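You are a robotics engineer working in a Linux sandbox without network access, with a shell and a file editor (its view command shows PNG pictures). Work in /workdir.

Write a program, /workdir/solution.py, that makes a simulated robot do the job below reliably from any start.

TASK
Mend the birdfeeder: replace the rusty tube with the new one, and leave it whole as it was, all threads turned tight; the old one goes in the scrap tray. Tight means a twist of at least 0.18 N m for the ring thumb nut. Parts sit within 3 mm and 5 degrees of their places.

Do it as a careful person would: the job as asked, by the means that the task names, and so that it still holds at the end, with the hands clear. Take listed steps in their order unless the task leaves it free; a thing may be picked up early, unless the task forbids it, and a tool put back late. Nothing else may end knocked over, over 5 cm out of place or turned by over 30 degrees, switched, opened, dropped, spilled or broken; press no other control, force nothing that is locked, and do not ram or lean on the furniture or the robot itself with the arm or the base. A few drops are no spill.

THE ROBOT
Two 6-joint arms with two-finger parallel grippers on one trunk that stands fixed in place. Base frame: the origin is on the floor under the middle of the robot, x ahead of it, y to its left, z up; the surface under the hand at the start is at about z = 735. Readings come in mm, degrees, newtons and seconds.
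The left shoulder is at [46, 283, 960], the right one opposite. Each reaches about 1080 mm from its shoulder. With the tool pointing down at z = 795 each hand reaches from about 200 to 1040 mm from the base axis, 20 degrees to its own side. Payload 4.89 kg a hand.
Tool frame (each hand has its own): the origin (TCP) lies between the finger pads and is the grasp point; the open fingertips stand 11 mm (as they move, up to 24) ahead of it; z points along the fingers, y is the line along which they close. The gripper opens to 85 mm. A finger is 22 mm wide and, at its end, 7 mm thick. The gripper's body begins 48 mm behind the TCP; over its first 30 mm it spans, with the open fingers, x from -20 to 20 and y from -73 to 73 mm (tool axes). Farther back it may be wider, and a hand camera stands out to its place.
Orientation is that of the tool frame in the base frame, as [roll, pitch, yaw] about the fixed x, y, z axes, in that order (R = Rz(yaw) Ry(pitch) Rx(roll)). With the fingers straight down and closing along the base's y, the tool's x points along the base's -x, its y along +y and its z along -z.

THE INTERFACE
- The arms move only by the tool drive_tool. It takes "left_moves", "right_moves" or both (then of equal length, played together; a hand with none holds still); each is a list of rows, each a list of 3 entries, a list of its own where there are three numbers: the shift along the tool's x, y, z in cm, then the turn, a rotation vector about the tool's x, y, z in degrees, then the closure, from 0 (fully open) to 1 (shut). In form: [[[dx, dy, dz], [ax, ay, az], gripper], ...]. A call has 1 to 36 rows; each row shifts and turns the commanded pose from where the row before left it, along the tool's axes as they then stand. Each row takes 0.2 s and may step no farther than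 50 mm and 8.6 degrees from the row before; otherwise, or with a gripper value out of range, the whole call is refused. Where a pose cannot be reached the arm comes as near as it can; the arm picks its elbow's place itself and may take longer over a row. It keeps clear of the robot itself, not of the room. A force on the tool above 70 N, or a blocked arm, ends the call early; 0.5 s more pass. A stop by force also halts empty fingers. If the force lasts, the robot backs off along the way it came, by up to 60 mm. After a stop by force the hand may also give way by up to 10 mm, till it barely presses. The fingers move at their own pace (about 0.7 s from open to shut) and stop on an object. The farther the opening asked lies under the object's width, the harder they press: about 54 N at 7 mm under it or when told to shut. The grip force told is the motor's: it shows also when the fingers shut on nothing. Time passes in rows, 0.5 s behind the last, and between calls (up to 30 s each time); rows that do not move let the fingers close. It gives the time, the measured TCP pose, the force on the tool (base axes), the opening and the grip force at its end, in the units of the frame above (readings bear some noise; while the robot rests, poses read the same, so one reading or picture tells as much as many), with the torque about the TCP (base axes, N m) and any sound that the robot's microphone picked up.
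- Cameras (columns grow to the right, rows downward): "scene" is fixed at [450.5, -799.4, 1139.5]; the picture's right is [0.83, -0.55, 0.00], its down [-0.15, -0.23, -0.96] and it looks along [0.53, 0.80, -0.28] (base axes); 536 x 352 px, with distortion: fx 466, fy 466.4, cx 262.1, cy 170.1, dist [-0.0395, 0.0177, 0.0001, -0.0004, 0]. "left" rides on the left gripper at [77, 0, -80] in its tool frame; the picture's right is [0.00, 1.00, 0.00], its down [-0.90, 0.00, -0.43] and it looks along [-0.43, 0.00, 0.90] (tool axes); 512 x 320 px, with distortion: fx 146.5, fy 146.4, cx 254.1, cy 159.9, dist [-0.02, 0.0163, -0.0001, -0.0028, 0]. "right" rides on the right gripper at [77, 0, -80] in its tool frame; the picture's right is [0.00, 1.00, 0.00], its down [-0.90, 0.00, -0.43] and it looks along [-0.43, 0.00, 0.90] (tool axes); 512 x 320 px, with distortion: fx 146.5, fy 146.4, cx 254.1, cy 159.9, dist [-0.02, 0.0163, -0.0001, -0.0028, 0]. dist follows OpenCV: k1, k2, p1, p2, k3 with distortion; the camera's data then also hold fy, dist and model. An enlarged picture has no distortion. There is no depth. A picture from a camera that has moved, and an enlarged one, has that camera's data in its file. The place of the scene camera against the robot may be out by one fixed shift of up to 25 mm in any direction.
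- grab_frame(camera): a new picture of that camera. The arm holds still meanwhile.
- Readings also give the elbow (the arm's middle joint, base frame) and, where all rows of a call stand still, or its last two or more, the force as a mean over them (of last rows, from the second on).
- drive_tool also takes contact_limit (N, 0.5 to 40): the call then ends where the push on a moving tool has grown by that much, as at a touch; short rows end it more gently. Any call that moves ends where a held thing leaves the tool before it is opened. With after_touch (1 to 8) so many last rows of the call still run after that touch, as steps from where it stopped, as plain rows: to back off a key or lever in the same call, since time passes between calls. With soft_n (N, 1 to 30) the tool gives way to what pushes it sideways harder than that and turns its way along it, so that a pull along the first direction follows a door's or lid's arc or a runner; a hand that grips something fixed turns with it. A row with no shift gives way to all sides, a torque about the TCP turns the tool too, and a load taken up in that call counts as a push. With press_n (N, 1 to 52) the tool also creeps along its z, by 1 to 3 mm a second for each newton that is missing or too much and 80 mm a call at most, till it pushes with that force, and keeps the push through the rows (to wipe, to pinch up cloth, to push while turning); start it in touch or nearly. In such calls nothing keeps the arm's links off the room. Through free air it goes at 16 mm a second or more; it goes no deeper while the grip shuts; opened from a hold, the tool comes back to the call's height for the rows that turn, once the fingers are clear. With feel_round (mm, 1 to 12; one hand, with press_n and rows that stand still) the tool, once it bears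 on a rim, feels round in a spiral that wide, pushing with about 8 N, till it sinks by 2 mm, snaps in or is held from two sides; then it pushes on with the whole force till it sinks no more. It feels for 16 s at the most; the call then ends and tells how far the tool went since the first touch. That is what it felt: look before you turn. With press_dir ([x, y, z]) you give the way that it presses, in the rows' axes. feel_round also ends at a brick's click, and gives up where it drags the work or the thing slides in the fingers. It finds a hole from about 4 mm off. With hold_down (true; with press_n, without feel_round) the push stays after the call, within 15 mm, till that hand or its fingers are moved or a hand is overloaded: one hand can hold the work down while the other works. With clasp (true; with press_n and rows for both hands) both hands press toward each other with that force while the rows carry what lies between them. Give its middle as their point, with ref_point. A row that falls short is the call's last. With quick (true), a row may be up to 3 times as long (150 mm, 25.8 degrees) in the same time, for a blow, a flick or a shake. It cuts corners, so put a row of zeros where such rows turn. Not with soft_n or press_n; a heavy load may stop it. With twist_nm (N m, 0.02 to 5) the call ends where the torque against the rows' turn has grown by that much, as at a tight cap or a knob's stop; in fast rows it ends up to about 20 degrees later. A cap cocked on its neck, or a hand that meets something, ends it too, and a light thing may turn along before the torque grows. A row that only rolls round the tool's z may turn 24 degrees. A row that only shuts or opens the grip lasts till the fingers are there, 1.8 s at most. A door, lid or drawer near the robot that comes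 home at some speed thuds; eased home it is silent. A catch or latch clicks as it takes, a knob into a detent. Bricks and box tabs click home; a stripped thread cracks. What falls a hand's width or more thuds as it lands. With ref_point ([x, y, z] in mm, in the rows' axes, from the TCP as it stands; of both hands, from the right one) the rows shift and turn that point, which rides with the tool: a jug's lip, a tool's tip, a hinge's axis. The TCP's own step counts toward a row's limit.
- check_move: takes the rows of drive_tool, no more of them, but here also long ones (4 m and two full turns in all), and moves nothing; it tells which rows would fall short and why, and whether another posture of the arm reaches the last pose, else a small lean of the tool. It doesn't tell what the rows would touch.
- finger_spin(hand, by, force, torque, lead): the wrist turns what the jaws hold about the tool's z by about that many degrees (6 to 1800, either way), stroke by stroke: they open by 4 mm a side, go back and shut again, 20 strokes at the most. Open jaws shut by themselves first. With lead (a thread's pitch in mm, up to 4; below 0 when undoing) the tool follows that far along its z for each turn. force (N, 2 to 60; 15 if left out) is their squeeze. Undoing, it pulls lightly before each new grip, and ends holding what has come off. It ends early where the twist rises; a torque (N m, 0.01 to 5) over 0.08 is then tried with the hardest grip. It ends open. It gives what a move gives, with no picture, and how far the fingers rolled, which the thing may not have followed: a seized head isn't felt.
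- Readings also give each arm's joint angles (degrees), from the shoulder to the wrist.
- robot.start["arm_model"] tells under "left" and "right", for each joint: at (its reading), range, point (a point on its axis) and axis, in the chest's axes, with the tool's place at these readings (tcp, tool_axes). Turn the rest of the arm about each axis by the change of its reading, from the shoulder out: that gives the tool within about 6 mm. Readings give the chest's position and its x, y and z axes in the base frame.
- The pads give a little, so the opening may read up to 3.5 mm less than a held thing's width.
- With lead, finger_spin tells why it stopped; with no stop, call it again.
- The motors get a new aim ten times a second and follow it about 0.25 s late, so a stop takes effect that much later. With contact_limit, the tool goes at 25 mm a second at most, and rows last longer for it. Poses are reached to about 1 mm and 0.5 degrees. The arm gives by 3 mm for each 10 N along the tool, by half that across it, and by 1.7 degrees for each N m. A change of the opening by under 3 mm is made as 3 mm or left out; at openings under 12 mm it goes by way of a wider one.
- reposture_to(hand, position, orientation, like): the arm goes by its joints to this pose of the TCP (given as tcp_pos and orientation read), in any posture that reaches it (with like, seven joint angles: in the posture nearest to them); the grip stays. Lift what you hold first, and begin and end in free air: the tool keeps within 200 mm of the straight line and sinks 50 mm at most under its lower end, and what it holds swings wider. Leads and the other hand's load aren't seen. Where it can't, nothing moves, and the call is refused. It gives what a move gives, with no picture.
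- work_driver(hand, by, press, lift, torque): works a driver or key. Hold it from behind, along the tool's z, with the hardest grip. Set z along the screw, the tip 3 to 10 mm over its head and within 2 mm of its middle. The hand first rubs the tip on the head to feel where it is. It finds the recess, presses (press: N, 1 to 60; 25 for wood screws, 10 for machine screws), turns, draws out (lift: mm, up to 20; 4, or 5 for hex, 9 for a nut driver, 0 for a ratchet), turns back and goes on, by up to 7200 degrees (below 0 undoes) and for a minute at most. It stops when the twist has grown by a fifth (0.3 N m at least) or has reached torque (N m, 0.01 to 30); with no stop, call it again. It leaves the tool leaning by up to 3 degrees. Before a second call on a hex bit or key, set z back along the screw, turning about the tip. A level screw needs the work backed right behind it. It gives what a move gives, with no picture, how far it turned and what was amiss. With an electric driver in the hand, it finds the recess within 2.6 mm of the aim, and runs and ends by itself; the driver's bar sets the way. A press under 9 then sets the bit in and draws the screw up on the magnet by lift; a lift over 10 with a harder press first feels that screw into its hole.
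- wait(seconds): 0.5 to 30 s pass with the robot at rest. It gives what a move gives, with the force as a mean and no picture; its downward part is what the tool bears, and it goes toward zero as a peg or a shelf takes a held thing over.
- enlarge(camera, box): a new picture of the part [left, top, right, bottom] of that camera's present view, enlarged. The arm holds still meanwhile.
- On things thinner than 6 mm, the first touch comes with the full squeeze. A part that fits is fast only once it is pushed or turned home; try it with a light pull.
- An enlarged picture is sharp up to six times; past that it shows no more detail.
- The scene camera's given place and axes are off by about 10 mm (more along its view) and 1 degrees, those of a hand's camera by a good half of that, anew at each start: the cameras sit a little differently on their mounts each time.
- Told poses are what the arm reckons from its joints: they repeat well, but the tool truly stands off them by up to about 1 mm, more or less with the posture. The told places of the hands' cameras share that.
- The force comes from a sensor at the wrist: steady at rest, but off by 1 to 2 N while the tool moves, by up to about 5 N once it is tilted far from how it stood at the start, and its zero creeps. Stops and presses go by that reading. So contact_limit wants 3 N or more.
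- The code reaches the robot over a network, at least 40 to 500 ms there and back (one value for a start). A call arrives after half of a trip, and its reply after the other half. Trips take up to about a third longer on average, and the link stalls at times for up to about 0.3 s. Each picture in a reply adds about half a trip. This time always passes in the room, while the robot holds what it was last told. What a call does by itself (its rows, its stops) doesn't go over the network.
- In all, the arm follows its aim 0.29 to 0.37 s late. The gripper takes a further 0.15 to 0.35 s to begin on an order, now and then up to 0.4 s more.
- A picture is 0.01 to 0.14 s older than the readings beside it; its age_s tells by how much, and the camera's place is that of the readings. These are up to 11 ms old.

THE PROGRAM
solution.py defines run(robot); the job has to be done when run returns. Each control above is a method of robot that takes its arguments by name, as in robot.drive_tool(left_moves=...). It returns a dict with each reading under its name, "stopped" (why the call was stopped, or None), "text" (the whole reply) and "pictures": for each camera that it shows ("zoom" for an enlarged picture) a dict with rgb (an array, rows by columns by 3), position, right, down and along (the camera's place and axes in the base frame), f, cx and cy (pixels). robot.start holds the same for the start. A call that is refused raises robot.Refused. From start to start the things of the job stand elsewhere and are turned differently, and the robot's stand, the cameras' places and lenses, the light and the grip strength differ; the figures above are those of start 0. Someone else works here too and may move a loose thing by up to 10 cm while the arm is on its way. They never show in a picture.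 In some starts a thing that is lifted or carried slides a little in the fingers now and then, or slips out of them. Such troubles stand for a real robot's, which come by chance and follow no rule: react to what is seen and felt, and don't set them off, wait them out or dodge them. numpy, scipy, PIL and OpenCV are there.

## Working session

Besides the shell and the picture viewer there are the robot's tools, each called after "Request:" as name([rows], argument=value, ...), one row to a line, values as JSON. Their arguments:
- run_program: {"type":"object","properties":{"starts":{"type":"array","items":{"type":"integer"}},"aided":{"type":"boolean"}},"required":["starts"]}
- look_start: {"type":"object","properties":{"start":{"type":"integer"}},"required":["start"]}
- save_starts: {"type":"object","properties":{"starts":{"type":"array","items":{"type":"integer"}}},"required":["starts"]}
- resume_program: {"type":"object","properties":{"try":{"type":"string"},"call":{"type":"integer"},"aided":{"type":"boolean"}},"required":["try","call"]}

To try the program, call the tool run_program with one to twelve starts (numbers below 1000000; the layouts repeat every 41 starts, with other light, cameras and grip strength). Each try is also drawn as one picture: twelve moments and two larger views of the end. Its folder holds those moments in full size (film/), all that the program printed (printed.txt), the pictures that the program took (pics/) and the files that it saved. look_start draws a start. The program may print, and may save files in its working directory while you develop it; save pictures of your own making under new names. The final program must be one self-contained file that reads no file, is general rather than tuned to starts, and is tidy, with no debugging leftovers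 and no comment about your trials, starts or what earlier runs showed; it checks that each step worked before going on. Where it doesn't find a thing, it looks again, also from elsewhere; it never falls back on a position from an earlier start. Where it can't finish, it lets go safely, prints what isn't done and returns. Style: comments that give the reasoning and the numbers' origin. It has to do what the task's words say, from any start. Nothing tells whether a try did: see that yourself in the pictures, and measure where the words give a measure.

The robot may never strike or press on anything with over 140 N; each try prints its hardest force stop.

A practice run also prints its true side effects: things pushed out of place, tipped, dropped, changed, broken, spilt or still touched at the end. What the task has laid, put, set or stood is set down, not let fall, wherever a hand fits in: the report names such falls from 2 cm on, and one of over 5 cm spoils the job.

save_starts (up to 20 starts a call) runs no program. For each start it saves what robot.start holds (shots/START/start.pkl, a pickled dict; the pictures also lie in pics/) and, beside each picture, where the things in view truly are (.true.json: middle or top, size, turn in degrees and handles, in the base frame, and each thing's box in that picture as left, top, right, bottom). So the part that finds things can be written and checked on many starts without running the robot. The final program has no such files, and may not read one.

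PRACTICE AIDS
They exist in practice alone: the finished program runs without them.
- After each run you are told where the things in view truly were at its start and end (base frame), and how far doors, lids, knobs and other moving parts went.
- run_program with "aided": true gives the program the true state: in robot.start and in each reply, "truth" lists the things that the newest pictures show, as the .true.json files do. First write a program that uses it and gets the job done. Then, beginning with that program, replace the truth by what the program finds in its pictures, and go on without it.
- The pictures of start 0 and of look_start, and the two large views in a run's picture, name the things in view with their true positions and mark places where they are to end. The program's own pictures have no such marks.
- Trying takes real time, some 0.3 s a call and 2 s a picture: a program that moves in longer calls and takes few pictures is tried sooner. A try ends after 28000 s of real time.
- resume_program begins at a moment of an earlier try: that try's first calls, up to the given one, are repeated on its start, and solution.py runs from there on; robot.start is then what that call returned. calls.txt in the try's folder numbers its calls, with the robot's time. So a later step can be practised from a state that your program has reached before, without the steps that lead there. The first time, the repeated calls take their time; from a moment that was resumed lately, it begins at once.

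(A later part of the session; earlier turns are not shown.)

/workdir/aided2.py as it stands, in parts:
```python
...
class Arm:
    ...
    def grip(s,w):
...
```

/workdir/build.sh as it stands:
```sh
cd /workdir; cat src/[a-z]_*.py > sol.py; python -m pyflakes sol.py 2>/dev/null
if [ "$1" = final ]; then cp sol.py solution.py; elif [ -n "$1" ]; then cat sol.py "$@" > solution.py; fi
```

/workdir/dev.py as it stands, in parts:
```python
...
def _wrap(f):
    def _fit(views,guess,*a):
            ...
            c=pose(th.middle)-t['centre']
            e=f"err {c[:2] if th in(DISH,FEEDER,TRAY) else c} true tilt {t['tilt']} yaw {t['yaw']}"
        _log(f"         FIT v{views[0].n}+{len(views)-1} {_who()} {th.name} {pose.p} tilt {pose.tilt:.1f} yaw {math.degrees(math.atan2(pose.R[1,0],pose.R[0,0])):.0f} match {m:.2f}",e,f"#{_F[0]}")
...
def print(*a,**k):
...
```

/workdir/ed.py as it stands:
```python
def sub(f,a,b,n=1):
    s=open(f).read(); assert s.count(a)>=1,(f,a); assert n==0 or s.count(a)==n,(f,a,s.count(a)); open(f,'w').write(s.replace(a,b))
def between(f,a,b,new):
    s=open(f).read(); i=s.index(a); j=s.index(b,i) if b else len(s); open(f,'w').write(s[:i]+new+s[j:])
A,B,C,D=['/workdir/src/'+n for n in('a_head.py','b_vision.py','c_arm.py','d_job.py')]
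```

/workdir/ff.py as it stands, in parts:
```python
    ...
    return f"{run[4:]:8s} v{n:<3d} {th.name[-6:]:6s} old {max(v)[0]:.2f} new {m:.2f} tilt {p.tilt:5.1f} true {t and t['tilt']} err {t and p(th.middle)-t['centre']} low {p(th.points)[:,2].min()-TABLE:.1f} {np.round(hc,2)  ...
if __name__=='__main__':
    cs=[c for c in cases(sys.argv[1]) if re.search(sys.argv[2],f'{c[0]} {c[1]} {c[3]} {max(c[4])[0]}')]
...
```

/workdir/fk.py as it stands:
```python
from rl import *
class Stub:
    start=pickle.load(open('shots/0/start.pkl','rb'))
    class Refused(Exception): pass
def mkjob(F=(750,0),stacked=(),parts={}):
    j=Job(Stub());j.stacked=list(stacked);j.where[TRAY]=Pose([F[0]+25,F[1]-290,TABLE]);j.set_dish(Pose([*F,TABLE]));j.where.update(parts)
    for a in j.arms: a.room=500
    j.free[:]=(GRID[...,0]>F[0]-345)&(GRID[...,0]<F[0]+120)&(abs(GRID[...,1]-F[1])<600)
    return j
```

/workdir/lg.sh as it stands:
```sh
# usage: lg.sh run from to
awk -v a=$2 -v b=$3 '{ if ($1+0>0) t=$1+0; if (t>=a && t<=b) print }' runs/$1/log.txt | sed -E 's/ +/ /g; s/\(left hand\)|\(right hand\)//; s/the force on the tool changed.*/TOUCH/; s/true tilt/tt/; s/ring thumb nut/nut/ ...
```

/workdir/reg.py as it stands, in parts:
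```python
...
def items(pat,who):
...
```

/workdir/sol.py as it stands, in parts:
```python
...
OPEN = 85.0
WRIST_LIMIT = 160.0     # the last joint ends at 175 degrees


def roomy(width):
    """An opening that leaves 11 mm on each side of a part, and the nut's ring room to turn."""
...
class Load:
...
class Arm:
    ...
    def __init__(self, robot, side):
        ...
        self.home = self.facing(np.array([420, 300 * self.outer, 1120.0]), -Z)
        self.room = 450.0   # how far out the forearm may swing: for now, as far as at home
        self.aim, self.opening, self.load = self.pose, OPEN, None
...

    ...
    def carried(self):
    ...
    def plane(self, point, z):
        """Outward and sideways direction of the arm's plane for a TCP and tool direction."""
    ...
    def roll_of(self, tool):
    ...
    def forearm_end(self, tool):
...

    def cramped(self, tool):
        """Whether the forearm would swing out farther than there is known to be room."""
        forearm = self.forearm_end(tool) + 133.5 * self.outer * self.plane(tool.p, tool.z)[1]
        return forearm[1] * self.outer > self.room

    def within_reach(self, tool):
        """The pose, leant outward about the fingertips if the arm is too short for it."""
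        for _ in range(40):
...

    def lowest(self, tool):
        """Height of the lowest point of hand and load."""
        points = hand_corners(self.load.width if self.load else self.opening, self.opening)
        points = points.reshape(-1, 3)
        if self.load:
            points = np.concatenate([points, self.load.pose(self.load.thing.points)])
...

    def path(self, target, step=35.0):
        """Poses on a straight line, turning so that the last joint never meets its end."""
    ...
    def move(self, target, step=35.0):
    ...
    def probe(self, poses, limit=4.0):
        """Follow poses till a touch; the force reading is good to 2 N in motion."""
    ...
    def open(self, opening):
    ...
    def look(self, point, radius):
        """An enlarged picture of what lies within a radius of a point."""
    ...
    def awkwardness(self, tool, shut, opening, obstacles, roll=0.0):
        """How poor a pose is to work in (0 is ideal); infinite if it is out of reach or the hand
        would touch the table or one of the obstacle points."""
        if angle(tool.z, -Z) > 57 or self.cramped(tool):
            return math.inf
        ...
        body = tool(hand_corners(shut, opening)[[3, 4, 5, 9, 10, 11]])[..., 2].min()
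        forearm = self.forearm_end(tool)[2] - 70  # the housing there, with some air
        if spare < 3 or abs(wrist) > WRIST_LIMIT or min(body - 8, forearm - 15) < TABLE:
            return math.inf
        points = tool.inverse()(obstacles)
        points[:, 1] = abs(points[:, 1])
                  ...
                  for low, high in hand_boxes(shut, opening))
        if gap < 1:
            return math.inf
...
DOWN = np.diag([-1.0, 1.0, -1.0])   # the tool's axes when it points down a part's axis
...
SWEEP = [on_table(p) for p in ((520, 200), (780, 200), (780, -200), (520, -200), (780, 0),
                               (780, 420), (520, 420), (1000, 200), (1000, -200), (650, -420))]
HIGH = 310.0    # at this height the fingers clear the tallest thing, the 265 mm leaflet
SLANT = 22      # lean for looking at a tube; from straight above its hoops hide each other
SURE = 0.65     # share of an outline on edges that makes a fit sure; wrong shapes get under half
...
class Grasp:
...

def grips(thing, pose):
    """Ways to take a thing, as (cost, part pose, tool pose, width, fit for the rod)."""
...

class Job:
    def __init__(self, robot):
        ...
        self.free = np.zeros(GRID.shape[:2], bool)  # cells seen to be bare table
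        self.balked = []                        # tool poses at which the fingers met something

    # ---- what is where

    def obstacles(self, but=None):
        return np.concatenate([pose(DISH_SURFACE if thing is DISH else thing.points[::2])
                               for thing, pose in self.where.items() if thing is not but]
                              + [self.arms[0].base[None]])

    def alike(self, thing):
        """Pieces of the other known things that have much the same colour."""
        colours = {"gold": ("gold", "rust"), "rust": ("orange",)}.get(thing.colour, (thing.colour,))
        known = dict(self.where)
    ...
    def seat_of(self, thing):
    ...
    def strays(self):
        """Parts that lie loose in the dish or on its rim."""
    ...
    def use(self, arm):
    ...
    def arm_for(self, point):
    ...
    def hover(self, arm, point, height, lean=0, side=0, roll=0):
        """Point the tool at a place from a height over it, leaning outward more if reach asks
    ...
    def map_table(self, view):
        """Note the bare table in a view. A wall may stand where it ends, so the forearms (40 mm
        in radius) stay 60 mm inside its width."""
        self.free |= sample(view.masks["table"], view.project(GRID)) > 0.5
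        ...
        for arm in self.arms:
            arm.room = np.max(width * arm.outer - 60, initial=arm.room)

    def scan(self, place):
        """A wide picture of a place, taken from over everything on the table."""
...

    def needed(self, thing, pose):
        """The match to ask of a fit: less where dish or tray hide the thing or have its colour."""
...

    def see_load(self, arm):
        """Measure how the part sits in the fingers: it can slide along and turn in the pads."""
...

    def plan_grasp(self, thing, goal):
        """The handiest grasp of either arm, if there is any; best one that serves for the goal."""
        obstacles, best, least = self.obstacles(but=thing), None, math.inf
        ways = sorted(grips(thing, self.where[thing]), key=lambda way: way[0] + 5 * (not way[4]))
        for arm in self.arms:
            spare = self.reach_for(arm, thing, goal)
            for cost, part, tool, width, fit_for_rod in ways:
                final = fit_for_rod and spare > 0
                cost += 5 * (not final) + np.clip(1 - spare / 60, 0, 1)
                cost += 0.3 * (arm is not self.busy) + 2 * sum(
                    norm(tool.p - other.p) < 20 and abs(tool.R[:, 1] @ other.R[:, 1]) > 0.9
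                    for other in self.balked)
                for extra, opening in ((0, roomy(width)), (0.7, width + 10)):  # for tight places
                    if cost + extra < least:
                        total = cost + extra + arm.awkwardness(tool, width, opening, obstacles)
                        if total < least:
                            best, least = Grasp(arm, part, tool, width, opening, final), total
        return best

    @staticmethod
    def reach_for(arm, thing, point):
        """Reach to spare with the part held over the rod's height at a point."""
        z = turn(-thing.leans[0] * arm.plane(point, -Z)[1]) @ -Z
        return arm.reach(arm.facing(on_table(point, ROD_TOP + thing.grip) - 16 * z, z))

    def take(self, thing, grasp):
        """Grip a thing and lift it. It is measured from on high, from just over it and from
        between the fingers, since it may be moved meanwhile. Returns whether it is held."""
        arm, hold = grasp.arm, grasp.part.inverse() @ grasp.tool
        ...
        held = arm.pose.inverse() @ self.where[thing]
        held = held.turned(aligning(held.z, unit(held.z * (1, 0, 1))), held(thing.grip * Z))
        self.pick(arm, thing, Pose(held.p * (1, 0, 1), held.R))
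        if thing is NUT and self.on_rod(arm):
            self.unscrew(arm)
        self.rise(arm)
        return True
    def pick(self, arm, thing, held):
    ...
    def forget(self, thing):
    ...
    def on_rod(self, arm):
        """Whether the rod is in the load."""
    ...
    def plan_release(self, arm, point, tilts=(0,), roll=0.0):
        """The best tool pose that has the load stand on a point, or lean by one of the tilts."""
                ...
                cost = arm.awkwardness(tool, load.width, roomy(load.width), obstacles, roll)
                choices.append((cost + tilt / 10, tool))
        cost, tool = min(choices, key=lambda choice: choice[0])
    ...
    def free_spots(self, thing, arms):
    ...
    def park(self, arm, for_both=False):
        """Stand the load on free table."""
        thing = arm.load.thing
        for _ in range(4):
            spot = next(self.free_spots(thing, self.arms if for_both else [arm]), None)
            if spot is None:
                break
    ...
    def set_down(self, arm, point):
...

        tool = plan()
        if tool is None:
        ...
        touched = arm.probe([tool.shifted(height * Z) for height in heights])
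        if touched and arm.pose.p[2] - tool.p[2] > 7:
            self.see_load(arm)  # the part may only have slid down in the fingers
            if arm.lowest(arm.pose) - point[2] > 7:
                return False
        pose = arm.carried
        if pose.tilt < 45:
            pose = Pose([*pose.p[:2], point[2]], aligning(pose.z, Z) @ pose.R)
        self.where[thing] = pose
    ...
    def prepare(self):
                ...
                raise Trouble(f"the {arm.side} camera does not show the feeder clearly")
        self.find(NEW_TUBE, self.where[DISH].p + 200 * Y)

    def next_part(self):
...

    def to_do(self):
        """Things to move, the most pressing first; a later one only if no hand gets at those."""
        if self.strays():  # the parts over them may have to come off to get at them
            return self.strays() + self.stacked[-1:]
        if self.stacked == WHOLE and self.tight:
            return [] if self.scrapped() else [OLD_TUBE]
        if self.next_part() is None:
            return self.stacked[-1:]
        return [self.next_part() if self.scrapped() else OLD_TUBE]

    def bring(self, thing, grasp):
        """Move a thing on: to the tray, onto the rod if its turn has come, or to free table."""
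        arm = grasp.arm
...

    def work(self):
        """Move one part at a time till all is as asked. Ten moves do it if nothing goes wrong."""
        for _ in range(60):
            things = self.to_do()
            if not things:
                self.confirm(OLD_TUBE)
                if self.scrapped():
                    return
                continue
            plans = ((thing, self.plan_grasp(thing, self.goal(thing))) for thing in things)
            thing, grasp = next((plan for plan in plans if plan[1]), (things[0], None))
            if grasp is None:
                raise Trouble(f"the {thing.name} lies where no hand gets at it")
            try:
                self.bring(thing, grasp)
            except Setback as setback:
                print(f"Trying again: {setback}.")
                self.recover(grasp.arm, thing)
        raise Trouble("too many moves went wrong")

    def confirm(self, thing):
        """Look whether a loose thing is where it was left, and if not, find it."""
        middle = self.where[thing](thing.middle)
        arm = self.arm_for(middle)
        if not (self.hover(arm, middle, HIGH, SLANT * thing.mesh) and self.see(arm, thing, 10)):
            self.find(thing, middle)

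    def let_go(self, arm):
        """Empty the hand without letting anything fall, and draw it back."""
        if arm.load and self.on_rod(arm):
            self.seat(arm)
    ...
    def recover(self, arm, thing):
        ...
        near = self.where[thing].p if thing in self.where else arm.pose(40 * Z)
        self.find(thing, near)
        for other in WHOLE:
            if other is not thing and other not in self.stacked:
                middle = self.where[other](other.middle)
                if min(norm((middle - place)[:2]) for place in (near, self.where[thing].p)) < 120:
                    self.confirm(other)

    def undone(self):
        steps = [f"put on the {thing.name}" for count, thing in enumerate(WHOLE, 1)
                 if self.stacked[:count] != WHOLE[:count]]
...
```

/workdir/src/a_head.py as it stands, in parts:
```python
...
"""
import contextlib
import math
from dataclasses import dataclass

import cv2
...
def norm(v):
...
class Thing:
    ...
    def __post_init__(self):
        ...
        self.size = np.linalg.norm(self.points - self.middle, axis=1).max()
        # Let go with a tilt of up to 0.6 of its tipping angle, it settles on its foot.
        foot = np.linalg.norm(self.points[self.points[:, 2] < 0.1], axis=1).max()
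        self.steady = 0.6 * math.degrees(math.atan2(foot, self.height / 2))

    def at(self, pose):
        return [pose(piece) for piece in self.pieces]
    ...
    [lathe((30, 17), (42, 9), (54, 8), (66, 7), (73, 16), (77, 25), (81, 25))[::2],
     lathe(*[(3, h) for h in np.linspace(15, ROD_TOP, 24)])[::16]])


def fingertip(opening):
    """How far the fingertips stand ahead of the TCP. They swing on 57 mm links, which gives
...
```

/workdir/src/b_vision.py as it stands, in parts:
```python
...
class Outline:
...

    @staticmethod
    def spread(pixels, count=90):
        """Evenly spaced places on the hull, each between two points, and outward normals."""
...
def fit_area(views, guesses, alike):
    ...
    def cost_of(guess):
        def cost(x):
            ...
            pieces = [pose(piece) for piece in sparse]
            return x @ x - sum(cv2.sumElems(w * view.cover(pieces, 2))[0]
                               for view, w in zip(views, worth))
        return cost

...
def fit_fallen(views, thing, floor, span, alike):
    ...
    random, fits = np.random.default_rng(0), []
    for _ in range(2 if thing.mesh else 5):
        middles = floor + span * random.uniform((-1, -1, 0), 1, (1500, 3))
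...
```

```bash
cd /workdir; export OMP_NUM_THREADS=1; cat > t.py <<'E'
from ed import *
sub(A,"import contextlib\nimport math\n","import contextlib\nimport itertools\nimport math\n")
between(A,"        # Let go with a tilt","    def at(",'''        foot = np.linalg.norm(self.points[self.points[:, 2] < 0.1], axis=1).max()
        self.tipping = math.degrees(math.atan2(foot, self.height / 2))

''')
open(A,'a').write('''

def clearance(tool, shut, opening, points):
    """The least distance from the hand to any of the points; 0 if one is inside it."""
    points = tool.inverse()(points)
    points[:, 1] = abs(points[:, 1])
    return min(np.linalg.norm(points - np.clip(points, low, high), axis=1).min()
               for low, high in hand_boxes(shut, opening))
''')
sub(A,'''     lathe(*[(3, h) for h in np.linspace(15, ROD_TOP, 24)])[::16]])
''','''     lathe(*[(3, h) for h in np.linspace(15, ROD_TOP, 24)])[::16]])
# The hand comes down and goes up straight, so it cannot work under the roof.
UNDER_ROOF = lathe(*[(ROOF.radius, h) for h in range(15, ROOF.seat, 10)])[::4]
''')
sub(B,"for _ in range(2 if thing.mesh else 5):","for _ in range(5):")
# ---------------- arm
between(C,"    def cramped","    def within_reach",'''    def cramped(self, tool):
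        """Whether hand or forearm (40 mm in radius) would be farther out than there is room."""
        forearm = self.forearm_end(tool) + 133.5 * self.outer * self.plane(tool.p, tool.z)[1]
        hand = tool(hand_corners(OPEN, OPEN))[..., 1] * self.outer
        return max(forearm[1] * self.outer + 40, hand.max()) > self.room

''')
sub(C,"self.room = 450.0   # how far out the forearm may swing: for now, as far as at home","self.room = 490.0   # how far out the arm may swing: for now, as far as at home")
sub(C,'''        points = hand_corners(self.load.width if self.load else self.opening, self.opening)
        points = points.reshape(-1, 3)
''','''        span = (self.load.width, roomy(self.load.width)) if self.load else (self.opening,) * 2
        points = hand_corners(*span).reshape(-1, 3)
''')
sub(C,'"""Height of the lowest point of hand and load."""','"""Height of the lowest point of hand and load, with room to let go of it."""')
between(C,"        points = tool.inverse()(obstacles)","        if gap < 1:",'''        gap = clearance(tool, shut, opening, obstacles)
''')
# ---------------- job
between(D,"def grips","class Job",'''def grips(thing, pose, askew):
    """Ways to take a thing, as (cost, part pose, tool pose, width): those in which it can go on
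    the rod or, if askew, all pinches from all sides, to bring it to free table and stand it up."""
    holds, leans, bites = [(0, thing.grip, 0, thing.width)], thing.leans, (thing.bite,)
    if askew:
        holds = {(side * y, z, side * slant, width)
                 for y, z, slant, width in thing.holds for side in (1, -1)}
        leans, bites = range(-175, 180, 10), (8, 3)
    floor = pose(thing.points)[:, 2].min()
    for end, (y, z, slant, width), yaw, lean in itertools.product(
            thing.ends(pose)[:1 + thing.reversible], sorted(holds), range(0, 360, 15), leans):
        frame = end @ Pose(0 * Z, turn(yaw * Z)) @ Pose((0, y, z), turn(slant * X))
        axes = frame.R @ turn(-lean * Y) @ DOWN
        if angle(axes[:, 2], -Z) > STEEPEST:
            continue
        # To set the part down the tool may lean 55 degrees, or 35 with the camera under it.
        # The tilt that is left then is the cost, more so if it takes yet another grip.
        tilt = max(0, angle(axes[:, 2], -end.z) - (35 if axes[:, 0] @ end.z < -0.3 else 55))
        cost = (tilt / 10 + 3 * (tilt > 0.7 * thing.tipping) if askew
                else abs(lean - leans[0]) / 20)
        for bite in bites:
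            tool = Pose(frame.p - (fingertip(width) - bite) * axes[:, 2], axes)
            tips = tool(hand_corners(width, width + 10)[[0, 6]])[..., 2].min()
            lift = max(0, floor + 1.8 - tips)  # keep the fingertips off what the part lies on
            tool = tool.shifted(lift * Z)
            if (lift < 7 and bite + lift * axes[2, 2] > 2
                    and clearance(tool, width + 3, roomy(width), end(thing.points)) > 0):
                yield (cost + 3 * abs(axes[2, 1]) + (lift + bites[0] - bite) / 10, end, tool, width)


''')
sub(C,"WRIST_LIMIT = 160.0     # the last joint ends at 175 degrees\n","WRIST_LIMIT = 160.0     # the last joint ends at 175 degrees\nSTEEPEST = 57.0         # leaning more, the hand's body would meet the table\n")
sub(C,"if angle(tool.z, -Z) > 57 or","if angle(tool.z, -Z) > STEEPEST or")
sub(D,'''        self.balked = []                        # tool poses at which the fingers met something
''','''        self.balked = []                        # tool poses at which the fingers met something
        self.moving = None                      # the thing whose move is not finished
''')
between(D,"    def obstacles","    def alike",'''    def obstacles(self, but=None):
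        points = [pose(DISH_SURFACE if thing is DISH else thing.points[::2])
                  for thing, pose in self.where.items() if thing is not but]
        if ROOF in self.stacked and but is not ROOF:
            points.append(self.where[DISH](UNDER_ROOF))
        return np.concatenate(points)

''')
sub(D,'''        """Note the bare table in a view. A wall may stand where it ends, so the forearms (40 mm
        in radius) stay 60 mm inside its width."""''','''        """Note the bare table in a view. A wall may stand where it ends, so the arms stay 20 mm
        inside its width."""''')
sub(D,"width * arm.outer - 60","width * arm.outer - 20")
between(D,"    def needed","    def see_load",'''    def crowded(self, thing, pose):
        """Whether a thing is in or at the dish or the tray."""
        return any(norm((pose.p - self.where[other].p)[:2]) < other.radius + thing.size
                   for other in (DISH, TRAY) if other is not thing)

    def needed(self, thing, pose):
        """The match to ask of a fit: less where dish or tray hide the thing or have its colour."""
        if self.crowded(thing, pose) and thing not in self.stacked:
            return SURE / 2
        return SURE * (0.8 if thing.mesh else 1)

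    def find(self, thing, near):
        """Search for a thing, beginning near a place; a weak match counts only if no better one
        turns up. Returns whether it was found."""
        self.forget(thing)
        best, most, seen = None, 0, []
        for point in self.places(thing, near):
            if any(norm(point - other) < 25 for other in seen):
                continue
            seen.append(point)
            pose, match = self.examine(thing, point)
            if match > max(most, self.needed(thing, pose)):
                best, most = pose, match
                if most > min(SURE, 1.5 * self.needed(thing, pose)):
                    break
        if best is None:
            return False
        seat = self.seat_of(thing)
        if norm(best.p - seat.p) < 4 and best.tilt < 6:
            best = Pose(seat.p, aligning(best.z, Z) @ best.R)
            self.stacked.append(thing)
        self.where[thing] = best
        return True

    def places(self, thing, near):
        """Where to look closely: at the feeder if the thing was lost over it (the hand stops up
        to 100 mm after a slip), then wherever a scan of the table shows the thing's colour."""
        rod = self.where[DISH].p
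        if norm((near - rod)[:2]) < 100 + 2 * thing.radius:
            yield rod
        flanks = [rod + (60, 170, 0), rod + (60, -170, 0)]  # these show what the feeder hides
        ground = DISH.at(self.where[DISH]) + TRAY.at(self.where[TRAY])
        known = self.alike(thing) + [piece for other, pose in self.where.items()
                                     if other not in (DISH, TRAY) for piece in other.at(pose)]
        for place in [on_table(near)] + sorted(SWEEP + flanks, key=lambda p: norm(p - near)):
            view = self.scan(place)
            if view:
                yield from sightings(view, thing, known, view.cover(ground) > 0)

    def examine(self, thing, point):
        """Look at a place from four sides. Returns how the thing would lie there, and the match."""
        arm, views, alike = self.arm_for(point), [], self.alike(thing)
        off_rod = self.off_rod(Pose(point))
        if off_rod < 1:  # the whole feeder; upright, the thing would be on its seat
            foot, span = self.seat_of(thing), np.array([75, 75, ROD_TOP + 25])
        else:
            foot = Pose(on_table(point, DISH_FLOOR * (off_rod < DISH.radius)))
            span = np.array([15, 15, 25]) + thing.size * np.array([0.5, 0.5, 1])
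        middle = on_table(point, span[2] / 2)
        # The wrist is rolled so that the camera's own offset adds to the slant.
        for lean, side, roll in ((18, -25, -80), (SLANT * thing.mesh, 0, 0), (18, 25, 80),
                                 (35, 0, 150)):
            if self.hover(arm, middle, HIGH - span[2] / 2, lean, side, roll):
                views.append(arm.look(middle, span[0] + thing.size + 15))
        if len(views) < 2:
            return foot, 0
        pose, match = fit(views, shifted_guesses(thing, foot, 10), alike)
        if match < 1.3 * SURE * (0.8 if thing.mesh else 1):
            pose, match = better((pose, match),
                                 fit_fallen(views, thing, on_table(point), span, alike))
        if thing.reversible:
            pose = min(thing.ends(pose), key=lambda end: end.tilt)
        # Depth is good to 4 mm. Away from dish and tray nothing lies higher than on the roof.
        height = pose(thing.points)[:, 2].min() - TABLE
        if height < -4 or height > 18 and not self.crowded(thing, pose):
            return pose, 0
        return pose.shifted(-Z * height * (height < 4)), match

''')
between(D,"    def plan_grasp","    @staticmethod\n    def reach_for",'''    def plan_grasp(self, thing, goal):
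        """The handiest grasp of either arm, if there is any; best one that serves for the goal."""
        obstacles, best, least = self.obstacles(but=thing), None, math.inf
        for askew in (False, True):
            if least < 5:
                break
            ways = sorted(grips(thing, self.where[thing], askew), key=lambda way: way[0])
            for arm in self.arms:
                spare = self.reach_for(arm, thing, goal)
                final = spare > 0 and not askew
                basis = 5 * (not final) + np.clip(1 - spare / 60, 0, 1)
                for cost, part, tool, width in ways:
                    cost += basis + 0.3 * (arm is not self.busy) + self.misgivings(tool)
                    for extra, opening in ((0, roomy(width)), (0.7, width + 10)):  # if it is tight
                        if cost + extra < least:
                            total = cost + extra + arm.awkwardness(tool, width, opening, obstacles)
                            if total < least:
                                best, least = Grasp(arm, part, tool, width, opening, final), total
        return best

    def misgivings(self, tool):
        """Cost of a pose like one that failed, or with the wrist out where the leaflet stands."""
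        behind = tool(-242 * Z)[0] - self.where[DISH].p[0] - DISH.radius
        return max(0, behind / 15) + 2 * sum(
            norm(tool.p - other.p) < 20 and abs(tool.R[:, 1] @ other.R[:, 1]) > 0.9
            for other in self.balked)

''')
sub(D,'''        held = held.turned(aligning(held.z, unit(held.z * (1, 0, 1))), held(thing.grip * Z))
        self.pick(arm, thing, Pose(held.p * (1, 0, 1), held.R))
        if thing is NUT and self.on_rod(arm):
            self.unscrew(arm)
''','''        held = held.turned(aligning(held.R @ hold.R[:, 1], Y), held(hold.p))
        self.pick(arm, thing, held.shifted(Y * (hold.inverse().p[1] - held.p[1])))
        if thing is NUT and self.on_rod(arm):
            self.unscrew(arm)
        elif not grasp.final and not self.on_rod(arm):  # it may lie under the dish's rim
            arm.probe(arm.path(arm.aim @ Pose(-25 * Z), 5), 6)
''')
sub(D,'''                choices.append((cost + tilt / 10, tool))''','''                drop = (tool @ load.pose)(load.thing.points)[:, 2].min() - point[2]
                choices.append((cost + tilt / 10 + drop / 3, tool))''')
between(D,'''        thing = arm.load.thing

        def plan():''',"        tool = plan()",'''        thing = arm.load.thing
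        # It settles on its foot from a tilt short of tipping; else it is laid down as it comes.
        tilts = (*np.arange(0, 0.85 * thing.tipping, 7), 90, 150)
''')
sub(D,"tool = plan()","tool = self.plan_release(arm, point, tilts)",2)
sub(D,'''        if touched and arm.pose.p[2] - tool.p[2] > 7:
            self.see_load(arm)  # the part may only have slid down in the fingers
            if arm.lowest(arm.pose) - point[2] > 7:
                return False
        pose = arm.carried
        if pose.tilt < 45:
''','''        slack = 7 + 0.2 * thing.size * (arm.carried.tilt > 5)  # an odd grip is less exact
        if touched and arm.pose.p[2] - tool.p[2] > slack:
            self.see_load(arm)  # the part may only have slid down in the fingers
            if arm.lowest(arm.pose) - point[2] > slack:
                return False
        pose = arm.carried
        if pose.tilt < thing.tipping:
''')
sub(D,'''        self.find(NEW_TUBE, self.where[DISH].p + 200 * Y)
''','''        self.find(NEW_TUBE, self.where[DISH].p + 200 * Y)
''')
between(D,"    def to_do","        if self.stacked == WHOLE and self.tight",'''    def to_do(self):
        """Things to move, the most pressing first; a later one only if no hand gets at those."""
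        for thing in (OLD_TUBE, *WHOLE):
            if thing in self.where:
                continue
            if thing in (BEAD, NUT) and ROOF in self.stacked:  # the roof may hide it
                return self.stacked[-1:]
            if not self.find(thing, self.where[DISH].p):
                raise Trouble(f"the {thing.name} is nowhere to be seen")
        if self.strays():  # the parts over them may have to come off to get at them
            return self.strays() + self.stacked[-1:]
''')
between(D,"    def work","    def confirm",'''    def work(self):
        """Move one part at a time till all is as asked. Ten moves do it if nothing goes wrong."""
        for _ in range(45):
            try:
                if self.step():
                    return
            except Setback as setback:
                print(f"Trying again: {setback}.")
        raise Trouble("too many moves went wrong")

    def step(self):
        """Make the next move. Returns whether the job is done."""
        if self.moving:
            self.recover(self.busy, self.moving)
            self.moving = None
        things = self.to_do()
        if not things:
            self.confirm(OLD_TUBE)
            return self.scrapped()
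        for thing in things:
            grasp = self.plan_grasp(thing, self.goal(thing))
            if grasp:
                self.use(grasp.arm)
                self.moving = thing
                self.bring(thing, grasp)
                self.moving = None
                return False
        raise Trouble(f"the {things[0].name} lies where no hand gets at it")

''')
between(D,"        self.find(thing, near)\n        for other in WHOLE","    def undone",'''        self.find(thing, near)
        places = [near, self.where[thing].p] if thing in self.where else [near]
        for other in WHOLE:
            if other is not thing and other in self.where and other not in self.stacked:
                middle = self.where[other](other.middle)
                if min(norm((middle - place)[:2]) for place in places) < 120:
                    self.confirm(other)

''')
E
python t.py; sh build.sh; awk 'length>100{print FILENAME": "FNR}' src/*.py; cat > t2.py <<'E'
from fk import *
import time
def rep(tag,j,th,goal=None):
    t0=time.time();g=j.plan_grasp(th,j.where[DISH].p if goal is None else goal)
    if not g: print(tag,'NONE',f'{time.time()-t0:.1f}s');return
    t1=time.time()-t0;a=g.arm;h=g.part.inverse()@g.tool
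    a.load=Load(th,h.inverse(),g.width);j.forget(th)
    sp=next(j.free_spots(th,j.arms));t=j.plan_release(a,sp,(*np.arange(0,.85*th.tipping,7),90,150))
    r=t and t@a.load.pose
    print(tag,a.side,'final',g.final,'w',g.width,g.opening,'lean %.0f'%angle(g.tool.z,-Z),'z',g.tool.z*10,'roll %.0f'%a.roll_of(g.tool),'alpha %.0f'%angle(h.z,-Z),f'{t1:.1f}s','| release',t and 'tilt %.0f lean %.0f roll %.0f drop %.1f'%(r.tilt,angle(t.z,-Z),a.roll_of(t),r(th.points)[:,2].min()-TABLE))
def fp(run,n):
    d=pickle.load(open(f'runs/{run}/f{n:03d}.pkl','rb'));return Pose(*d['pose'])
def rest(th,xy,R,floor=0):
    p=Pose(np.array([*xy,0])-R@th.middle,R);return p.shifted(Z*(TABLE+floor-p(th.points)[:,2].min()))
if __name__=='__main__':
    rep('nut5',mkjob((800,150),WHOLE[:4],{NUT:fp('016_start5',32)}),NUT)
    rep('nut6',mkjob((800,0),WHOLE[:4],{NUT:fp('016_start6',100)}),NUT)
    rep('roof6',mkjob((800,0),WHOLE[:2],{ROOF:fp('016_start6',75)}),ROOF)
    c=fp('016_start7',70);c=c.turned(turn(180*c.R[:,0]),c(12.9*Z))
    rep('collar7',mkjob((800,50),WHOLE[:1],{COLLAR:c}),COLLAR)
    c=fp('016_start2',45);c=c.turned(turn(180*c.R[:,0]),c(.85*Z))
    rep('roof2',mkjob((850,100),[OLD_TUBE,COLLAR],{ROOF:c}),ROOF)
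    for th in WHOLE:
        for st in ([],):
            rep(th.name+' upright',mkjob((800,50),st,{th:Pose([680,200,TABLE])}),th)
        rep(th.name+' stacked',mkjob((800,50),WHOLE[:WHOLE.index(th)+1]),th)
    for h in range(0,360,45):
        rep(f'roof inv {h}',mkjob((800,50),WHOLE[:2],{ROOF:rest(ROOF,(680,160),turn(h*Z)@turn(148*Y))}),ROOF)
    for h in range(0,360,60):
        R=turn(h*Z)@turn(68*Y);rep(f'roof lean {h}',mkjob((800,50),WHOLE[:2],{ROOF:rest(ROOF,np.array([800,50])+55*(turn(h*Z)@X)[:2],R,8)}),ROOF)
    rep('collar inv',mkjob((800,50),WHOLE[:1],{COLLAR:rest(COLLAR,(680,160),turn(180*Y))}),COLLAR)
E
python t2.py
```

```text
nut5 left final False w 6 16 lean 44 z [ 6.7 -2.  -7.2] roll 4 alpha 45 0.6s | release tilt 0 lean 45 roll 96 drop 0.0
nut6 left final False w 25 47 lean 37 z [ 5.5 -2.6 -8. ] roll 5 alpha 55 0.5s | release tilt 7 lean 48 roll -90 drop 1.2
roof6 left final True w 24 46 lean 17 z [ 1.1 -2.7 -9.6] roll 49 alpha 0 0.1s | release tilt 0 lean 0 roll -3 drop 0.0
collar7 left final False w 55 77 lean 40 z [ 6.4  0.3 -7.7] roll -41 alpha 125 0.6s | release tilt 90 lean 35 roll 92 drop -0.0
roof2 right final False w 7 40 lean 56 z [ 0.7  8.2 -5.7] roll 34 alpha 96 0.7s | release tilt 42 lean 54 roll 1 drop 0.0
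new tube upright right final True w 54 76 lean 35 z [ 5.   2.9 -8.2] roll 6 alpha 35 0.0s | release tilt 0 lean 35 roll 2 drop 0.0
new tube stacked left final True w 54 76 lean 35 z [ 5.5 -1.5 -8.2] roll -2 alpha 35 0.0s | release tilt 0 lean 35 roll -4 drop 0.0
brass collar upright left final True w 55 77 lean 0 z [  0.   0. -10.] roll 7 alpha 0 0.0s | release tilt 0 lean 0 roll 4 drop 0.0
brass collar stacked left final True w 55 77 lean 0 z [  0.   0. -10.] roll -2 alpha 0 0.1s | release tilt 0 lean 0 roll 4 drop 0.0
roof upright left final True w 24 46 lean 0 z [  0.   0. -10.] roll 7 alpha 0 0.0s | release tilt 0 lean 0 roll -4 drop 0.0
roof stacked left final True w 24 46 lean 0 z [  0.   0. -10.] roll -2 alpha 0 0.0s | release tilt 0 lean 0 roll -4 drop 0.0
spacer bead upright left final True w 22 44 lean 0 z [  0.   0. -10.] roll 7 alpha 0 0.0s | release tilt 0 lean 0 roll 1 drop 0.0
spacer bead stacked left final True w 22 44 lean 0 z [  0.   0. -10.] roll -2 alpha 0 0.1s | release tilt 0 lean 0 roll 1 drop 0.0
ring thumb nut upright left final True w 6 40 lean 0 z [  0.   0. -10.] roll -8 alpha 0 0.0s | release tilt 0 lean 0 roll -5 drop 0.0
ring thumb nut stacked left final True w 6 40 lean 0 z [  0.   0. -10.] roll -17 alpha 0 0.0s | release tilt 0 lean 0 roll -5 drop 0.0
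roof inv 0 left final False w 7 40 lean 56 z [-7.5 -3.4 -5.6] roll 82 alpha 95 0.8s | release tilt 42 lean 53 roll -5 drop 0.0
roof inv 45 left final False w 7 40 lean 54 z [-4.3 -6.8 -5.9] roll 64 alpha 95 0.7s | release tilt 42 lean 53 roll 9 drop 0.0
roof inv 90 right final False w 7 40 lean 57 z [ 5.7 -6.1 -5.5] roll 36 alpha 98 0.6s | release tilt 42 lean 56 roll 88 drop 0.0
roof inv 135 left final False w 7 40 lean 57 z [ 8.1 -2.1 -5.5] roll -63 alpha 95 0.4s | release tilt 42 lean 53 roll 1 drop 0.0
roof inv 180 left final False w 7 40 lean 54 z [ 7.9 -1.8 -5.9] roll 75 alpha 95 0.5s | release tilt 42 lean 53 roll -3 drop 0.0
roof inv 225 left final False w 7 40 lean 56 z [ 5.9  5.8 -5.6] roll 18 alpha 92 0.5s | release tilt 42 lean 50 roll -7 drop 0.0
roof inv 270 left final False w 7 40 lean 57 z [ 4.3  7.2 -5.5] roll -23 alpha 95 0.6s | release tilt 42 lean 53 roll -11 drop 0.0
roof inv 315 right final False w 7 40 lean 57 z [-0.3  8.4 -5.5] roll 3 alpha 98 0.8s | release tilt 42 lean 56 roll -7 drop 0.0
roof lean 0 left final False w 24 46 lean 3 z [ -0.5   0.  -10. ] roll -16 alpha 65 0.8s | release tilt 14 lean 51 roll 1 drop -0.0
roof lean 60 left final False w 24 46 lean 13 z [-1.1 -1.9 -9.7] roll 111 alpha 55 0.6s | release tilt 0 lean 55 roll 94 drop 0.0
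roof lean 120 left final False w 24 46 lean 13 z [ 1.1 -1.9 -9.7] roll 49 alpha 55 0.6s | release tilt 0 lean 55 roll 94 drop 0.0
roof lean 180 left final False w 24 46 lean 13 z [ 2.2  0.  -9.7] roll -20 alpha 55 0.6s | release tilt 0 lean 55 roll 94 drop 0.0
roof lean 240 left final False w 24 46 lean 13 z [ 1.1  1.9 -9.7] roll -86 alpha 55 0.6s | release tilt 0 lean 55 roll 94 drop 0.0
roof lean 300 right final False w 24 46 lean 13 z [-1.1  1.9 -9.7] roll -105 alpha 55 0.7s | release tilt 0 lean 55 roll -92 drop 0.0
collar inv left final False w 55 77 lean 35 z [ 5.5 -1.5 -8.2] roll 4 alpha 145 0.4s | release tilt 90 lean 55 roll -86 drop 0.0
```

```bash
cd /workdir; export OMP_NUM_THREADS=1; cat > t.py <<'E'
from ed import *
sub(D,'''        for lean, side, roll in ((18, -25, -80), (SLANT * thing.mesh, 0, 0), (18, 25, 80),
                                 (35, 0, 150)):
''','''        for lean, side, roll in ((10, -25, 70), (32, 0, 0), (10, 25, -70),
                                 (SLANT, 0, -30) if thing.mesh else (0, 0, -140)):
''')
sub(B,'''            return x @ x - sum(cv2.sumElems(w * view.cover(pieces, 2))[0]
                               for view, w in zip(views, worth))
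''','''            gains = [cv2.sumElems(w * view.cover(pieces, 2))[0] for view, w in zip(views, worth)]
            # A picture that speaks against the pose counts less: the thing may be hidden in it.
            return x @ x - sum(max(gain, gain / 5) for gain in gains)
''')
sub(C,'''        gap = clearance(tool, shut, opening, obstacles)
        if gap < 1:
''','''        gap = clearance(tool, shut, opening, obstacles)
        joints = np.array([tool(-242 * Z), self.forearm_end(tool)])
        if gap < 1 or np.linalg.norm(obstacles[:, None] - joints, axis=-1).min() < 80:
''')
sub(C,"        forearm = self.forearm_end(tool)[2] - 70  # the housing there, with some air\n","        forearm = self.forearm_end(tool)[2] - 70  # a joint's housing, with some air\n")
E
python t.py; sh build.sh; cat > t3.py <<'E'
from fk import *
j=mkjob((800,50))
for a in j.arms:
  for lean, side, roll in ((10, -25, 70), (32, 0, 0), (10, 25, -70),(SLANT, 0, -30),(0, 0, -140)):
    got=[];j.travel=lambda arm,t:got.append(t)
    m=np.array([750,50,TABLE+60]);ok=j.hover(a,m,250,lean,side,roll)
    if ok: e=(got[0]@a.camera).p-m;print(a.side,lean,side,roll,e,'%.0f'%angle(e,Z),got[0](-242*Z))
    else: print(a.side,lean,side,'none')
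E
python t3.py; python t2.py | cut -c1-130 | grep -v -E "upright|stacked" | head -8; timeout 400 python ff.py '016*' 'start(2 (49|54) |4 (103|118)|5 38|6 (76|103)|7 72|37 \d+ roof|8 \d+ spac)' 40
```

```text
left 10 -25 70 [-36.8 226.9 287.9] 39 [ 732.5  284.8 1261. ]
left 32 0 0 [-250.6   83.5  277. ] 44 [ 480.1  139.7 1250.2]
left 10 25 -70 [-164.7 -160.6  287.7] 39 [ 595.4 -127.6 1261. ]
left 22 0 -30 [-195.4   24.4  299.2] 33 [ 568.1  110.4 1269.4]
left 0 0 -140 [ 40.3 -65.8 330.1] 13 [ 750.   50. 1287.]
right 10 -25 70 [-181.3  142.4  287.3] 39 [ 575.8  208.4 1261. ]
right 32 0 0 [-239.6 -111.7  276.8] 44 [ 492.3  -70.5 1250.2]
right 10 25 -70 [  -8.9 -230.1  287.5] 39 [ 759.9 -185.2 1261. ]
right 22 0 -30 [-158.9 -116.7  299. ] 33 [ 576.4  -31.2 1269.4]
right 0 0 -140 [ 74.8 -20.3 330. ] 13 [ 750.   50. 1287.]
nut5 left final False w 6 16 lean 44 z [ 6.7 -2.  -7.2] roll 4 alpha 45 0.7s | release tilt 0 lean 45 roll 96 drop 0.0
nut6 left final False w 25 47 lean 37 z [ 5.5 -2.6 -8. ] roll 5 alpha 55 0.7s | release tilt 7 lean 48 roll -90 drop 1.2
roof6 left final True w 24 46 lean 17 z [ 1.1 -2.7 -9.6] roll 49 alpha 0 0.1s | release tilt 0 lean 0 roll -3 drop 0.0
collar7 left final False w 55 77 lean 40 z [ 6.4  0.3 -7.7] roll -41 alpha 125 0.7s | release tilt 90 lean 35 roll 92 drop -0.0
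roof2 right final False w 7 40 lean 56 z [ 0.7  8.2 -5.7] roll 34 alpha 96 0.9s | release tilt 42 lean 54 roll 1 drop 0.0
roof inv 0 left final False w 7 40 lean 56 z [-7.5 -3.4 -5.6] roll 82 alpha 95 0.9s | release tilt 42 lean 53 roll -5 drop 0.0
roof inv 45 left final False w 7 40 lean 54 z [-4.3 -6.8 -5.9] roll 64 alpha 95 0.9s | release tilt 42 lean 53 roll 9 drop 0.0
roof inv 90 right final False w 7 40 lean 57 z [ 5.7 -6.1 -5.5] roll 36 alpha 98 0.7s | release tilt 42 lean 56 roll 88 drop 0.0
10
start2   v49  roof   old 0.35 new 0.30 tilt  43.3 true 148 err [  50.9 -135.7  -15.8] low -46.2 [0.6] 7s
start2   v54  roof   old 0.96 new 0.96 tilt 148.1 true 148 err [-0.2  0.4 -0.7] low -1.4 [1.] 7s
start37  v50  roof   old 0.49 new 0.50 tilt   0.2 true 0 err [ 0.6 -0.   1.7] low 95.9 [0.9] 8s
start4   v103 r bead old 0.98 new 0.99 tilt   0.2 true 0 err [ 0.5 -0.2  0.5] low 0.5 [1.] 5s
start4   v118 y tube old 0.91 new 0.91 tilt   1.4 true 0 err [ 0.3 -0.4 -1.9] low -2.5  6s
start5   v38  mb nut old 0.90 new 0.91 tilt  89.2 true 88 err [ 0.1 -0.2 -0.9] low -0.9  9s
start6   v76  roof   old 0.74 new 0.75 tilt  16.8 true 17 err [-0.2  0.7  0.9] low 0.2 [1.] 7s
start6   v103 mb nut old 0.99 new 0.99 tilt  92.1 true 92 err [-0.2  1.   0.5] low -0.1  9s
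start7   v72  collar old 0.65 new 0.83 tilt 158.1 true 160 err [ 0.9  0.7 -0.1] low 10.0 [1.] 7s
start8   v82  r bead old 0.94 new 0.98 tilt 179.2 true 0 err [ 0.  -0.3 -0.5] low -0.6 [1.] 4s
```

```bash
cd /workdir; python mkinj.py 2:ROOF:set_down:25 2:NUT:put_on:-60 1:ROOF:set_down:45 1:COLLAR:put_on:-60 1:NUT:put_on:-40 13:NEW_TUBE:put_on:-70 && sh build.sh dev.py inj.py
```

```text
3
```

Request:
run_program(starts=[2,13,1], aided=true)

```text
start 2: the program ran to its end; ended at 571 s after 309 calls; force stops 0; side effects: none; picture: runs/017_start2/film.png
truly, at the start (base frame, mm): new tube middle [860.0, 270.0, 771.0], turned -18.0 degrees; feeder roof middle [850.0, 100.0, 844.0], turned -90.0 degrees; spacer bead middle [850.0, 100.0, 866.0], turned -90.0 degrees; ring thumb nut middle [850.0, 100.0, 893.0], turned -90.0 degrees; rusty tube middle [850.0, 100.0, 782.0], turned -90.0 degrees; scrap top [875.0, -190.0, 739.0], turned -90.0 degrees
truly, at the end (base frame, mm): new tube middle [850.0, 100.0, 782.0], turned -27.0 degrees; brass collar middle [850.0, 100.0, 820.0], turned -91.0 degrees; feeder roof middle [778.0, 198.0, 753.0], turned 166.0 degrees; spacer bead middle [706.0, 53.0, 742.0], turned -90.0 degrees; ring thumb nut middle [695.0, 137.0, 755.0], turned 170.0 degrees; rusty tube middle [874.0, -190.0, 775.0], turned -112.0 degrees; scrap top [875.0, -190.0, 739.0], turned -90.0 degrees
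Trying again: the roof slipped from the fingers.
Trying again: the new tube is not where it was.
Stopped: the roof lies where no hand gets at it. Not done: put on the roof, put on the spacer bead, put on the ring thumb nut, tighten the nut.

start 13: the program ran to its end; ended at 853 s after 452 calls; force stops 0; side effects: none; picture: runs/017_start13/film.png
truly, at the start (base frame, mm): new tube middle [764.0, 407.0, 771.0], turned 67.0 degrees; feeder roof middle [750.0, 150.0, 844.0], turned -90.0 degrees; spacer bead middle [750.0, 150.0, 866.0], turned -90.0 degrees; ring thumb nut middle [750.0, 150.0, 893.0], turned -90.0 degrees; rusty tube middle [750.0, 150.0, 782.0], turned -90.0 degrees; scrap top [775.0, -140.0, 739.0], turned -90.0 degrees; scrap tray middle [775.0, -140.0, 752.0], turned -90.0 degrees
truly, at the end (base frame, mm): new tube middle [750.0, 149.0, 782.0], turned -159.0 degrees; feeder roof middle [751.0, 149.0, 844.0], turned -90.0 degrees; spacer bead middle [750.0, 149.0, 866.0], turned -43.0 degrees; ring thumb nut middle [751.0, 149.0, 893.0], turned -115.0 degrees; rusty tube middle [754.0, -113.0, 775.0], turned -117.0 degrees; scrap top [775.0, -140.0, 739.0], turned -90.0 degrees
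Trying again: the new tube slipped from the fingers.
Trying again: the new tube slipped from the fingers.
Trying again: the spacer bead is not where it was.
Done: the feeder is whole with its new tube, and the rusty one is in the tray.

start 1: the program ran to its end; ended at 554 s after 292 calls; force stops 0; side effects: none; picture: runs/017_start1/film.png
truly, at the start (base frame, mm): new tube middle [822.0, 311.0, 771.0], turned 136.0 degrees; feeder roof middle [850.0, 100.0, 844.0], turned -90.0 degrees; spacer bead middle [850.0, 100.0, 866.0], turned -90.0 degrees; ring thumb nut middle [850.0, 100.0, 893.0], turned -90.0 degrees; rusty tube middle [850.0, 100.0, 782.0], turned -90.0 degrees; scrap top [875.0, -190.0, 739.0], turned -90.0 degrees; scrap tray middle [875.0, -190.0, 752.0], turned -90.0 degrees
truly, at the end (base frame, mm): new tube middle [822.0, 311.0, 771.0], turned 136.0 degrees; brass collar middle [851.0, 100.0, 820.0], turned -90.0 degrees; feeder roof middle [811.0, 66.0, 801.0], turned -64.0 degrees; spacer bead middle [706.0, 55.0, 742.0], turned -90.0 degrees; ring thumb nut middle [694.0, 139.0, 755.0], turned 170.0 degrees; rusty tube middle [850.0, 99.0, 782.0], turned -90.0 degrees; scrap top [875.0, -190.0, 739.0], turned -90.0 degrees
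Trying again: the roof slipped from the fingers.
Stopped: the roof is nowhere to be seen. Not done: scrap the rusty tube, put on the new tube, put on the brass collar, put on the roof, put on the spacer bead, put on the ring thumb nut, tighten the nut.
```

```bash
cd /workdir; export OMP_NUM_THREADS=1; python sm.py 017; for s in 2 13 1; do echo == $s; grep -h "FIT.*examine" runs/017_start$s/log.txt | sed -E 's/ +/ /g; s/true tilt/tt/' | awk '{k=$2; m=0; for(i=1;i<=NF;i++) if($i=="match") m=$(i+1); if(k!=pk&&pk!="")print best; if(k!=pk||m>bm){bm=m;best=$0}; pk=k} END{print best}' | cut -c1-170; done
```

```text
start1 554s FAIL Fmax 5 tight examines 72 | 289 INJECT ('ROOF', 'set_down', 45.0) [817.6  67.1 932.4] ; 290 heard: thud ; 290 the roof slipped from the fingers. ; 552 Stopped: the roof is nowhere to be seen. Not done: scrap the rusty tube, put on the new tube, put on the brass
start2 571s FAIL Fmax 5 tight examines 19 | 335 INJECT ('ROOF', 'set_down', 25.0) [834.1 120.4 932.1] ; 336 the roof slipped from the fingers. ; 446 the new tube is not where it was. ; 563 Stopped: the roof lies where no hand gets at it. Not done: put on the roof, put on the spacer bead, put on the
start13 853s DONE Fmax 5 tight -101.0 -104.7 examines 19 | 420 INJECT ('NEW_TUBE', 'put_on', -70.0) [751.7 219.3 957.7] ; 422 heard: thud ; 422 the new tube slipped from the fingers. ; 476 the new tube slipped from the fingers. ; 624 the spacer bead is not where it was.
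== 2
 FIT v20+3 fit_fallen<examine<find new tube [1055.5 217.5 776.7] tilt 117.9 yaw 159 match 0.13 err [166.1 -40.4 -11.1] tt 0 yaw -18.0 #8
 FIT v24+3 examine<find<prepare new tube [860.3 271.1 735. ] tilt 0.0 yaw 0 match 0.74 err [0.3 1.1 0. ] tt 0 yaw -18.0 #11
 FIT v49+3 fit_fallen<examine<find roof [772.8 204.9 765. ] tilt 148.2 yaw 37 match 0.82 err [-0.8 0.6 -0.3] tt 148 yaw 166.0 #43
 FIT v67+3 examine<find<recover new tube [952.6 240.3 735. ] tilt 0.0 yaw 0 match 0.73 err [-0.4 1.3 0. ] tt 0 yaw -17.0 #68
== 13
 FIT v20+3 fit_fallen<examine<find new tube [763.9 406.5 735.8] tilt 0.0 yaw 38 match 0.77 err [-0.1 -0.5 0.8] tt 0 yaw 67.0 #13
 FIT v60+3 fit_fallen<examine<find new tube [781.4 201.2 777.5] tilt 94.1 yaw -2 match 0.55 err [-0.1 -1. -1.1] tt 95 yaw 16.0 #67
 FIT v68+3 fit_fallen<examine<find new tube [775. 201.3 775.1] tilt 90.2 yaw -152 match 0.52 err [-1.8 -1.3 -1. ] tt 90 yaw 27.0 #77
 FIT v98+3 examine<find<recover spacer bead [698.9 255.6 735. ] tilt 0.0 yaw 0 match 0.97 err [-0.1 -0.4 0. ] tt 0 yaw -73.0 #108
== 1
 FIT v20+3 fit_fallen<examine<find new tube [820.7 310.7 735.6] tilt 0.8 yaw 160 match 0.70 err [-0.7 -0.3 0.6] tt 0 yaw 136.0 #6
 FIT v45+3 fit_fallen<examine<find roof [829. 129.8 730.8] tilt 143.5 yaw 37 match 0.33 err [ 13.1 71. -81.9] tt 71 yaw -64.0 #43
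 FIT v55+3 fit_fallen<examine<find roof [1094.1 377.2 752.2] tilt 68.5 yaw -113 match 0.49 err [296.5 312.8 -43.5] tt 71 yaw -64.0 #59
 FIT v61+3 fit_fallen<examine<find roof [1167.2 92.3 781. ] tilt 102.5 yaw 97 match 0.27 err [370.1 29.2 -23.1] tt 71 yaw -64.0 #73
 FIT v71+3 fit_fallen<examine<find roof [828.1 129.2 731.3] tilt 142.8 yaw 38 match 0.34 err [ 12.1 70.4 -81.2] tt 71 yaw -64.0 #77
 FIT v81+3 fit_fallen<examine<find roof [1094.2 378. 752.2] tilt 68.0 yaw -114 match 0.50 err [296.6 313.5 -43.4] tt 71 yaw -64.0 #95
 FIT v88+3 fit_fallen<examine<find roof [1169.3 89.4 779.3] tilt 104.2 yaw 142 match 0.29 err [371.8 27.3 -25.3] tt 71 yaw -64.0 #100
```

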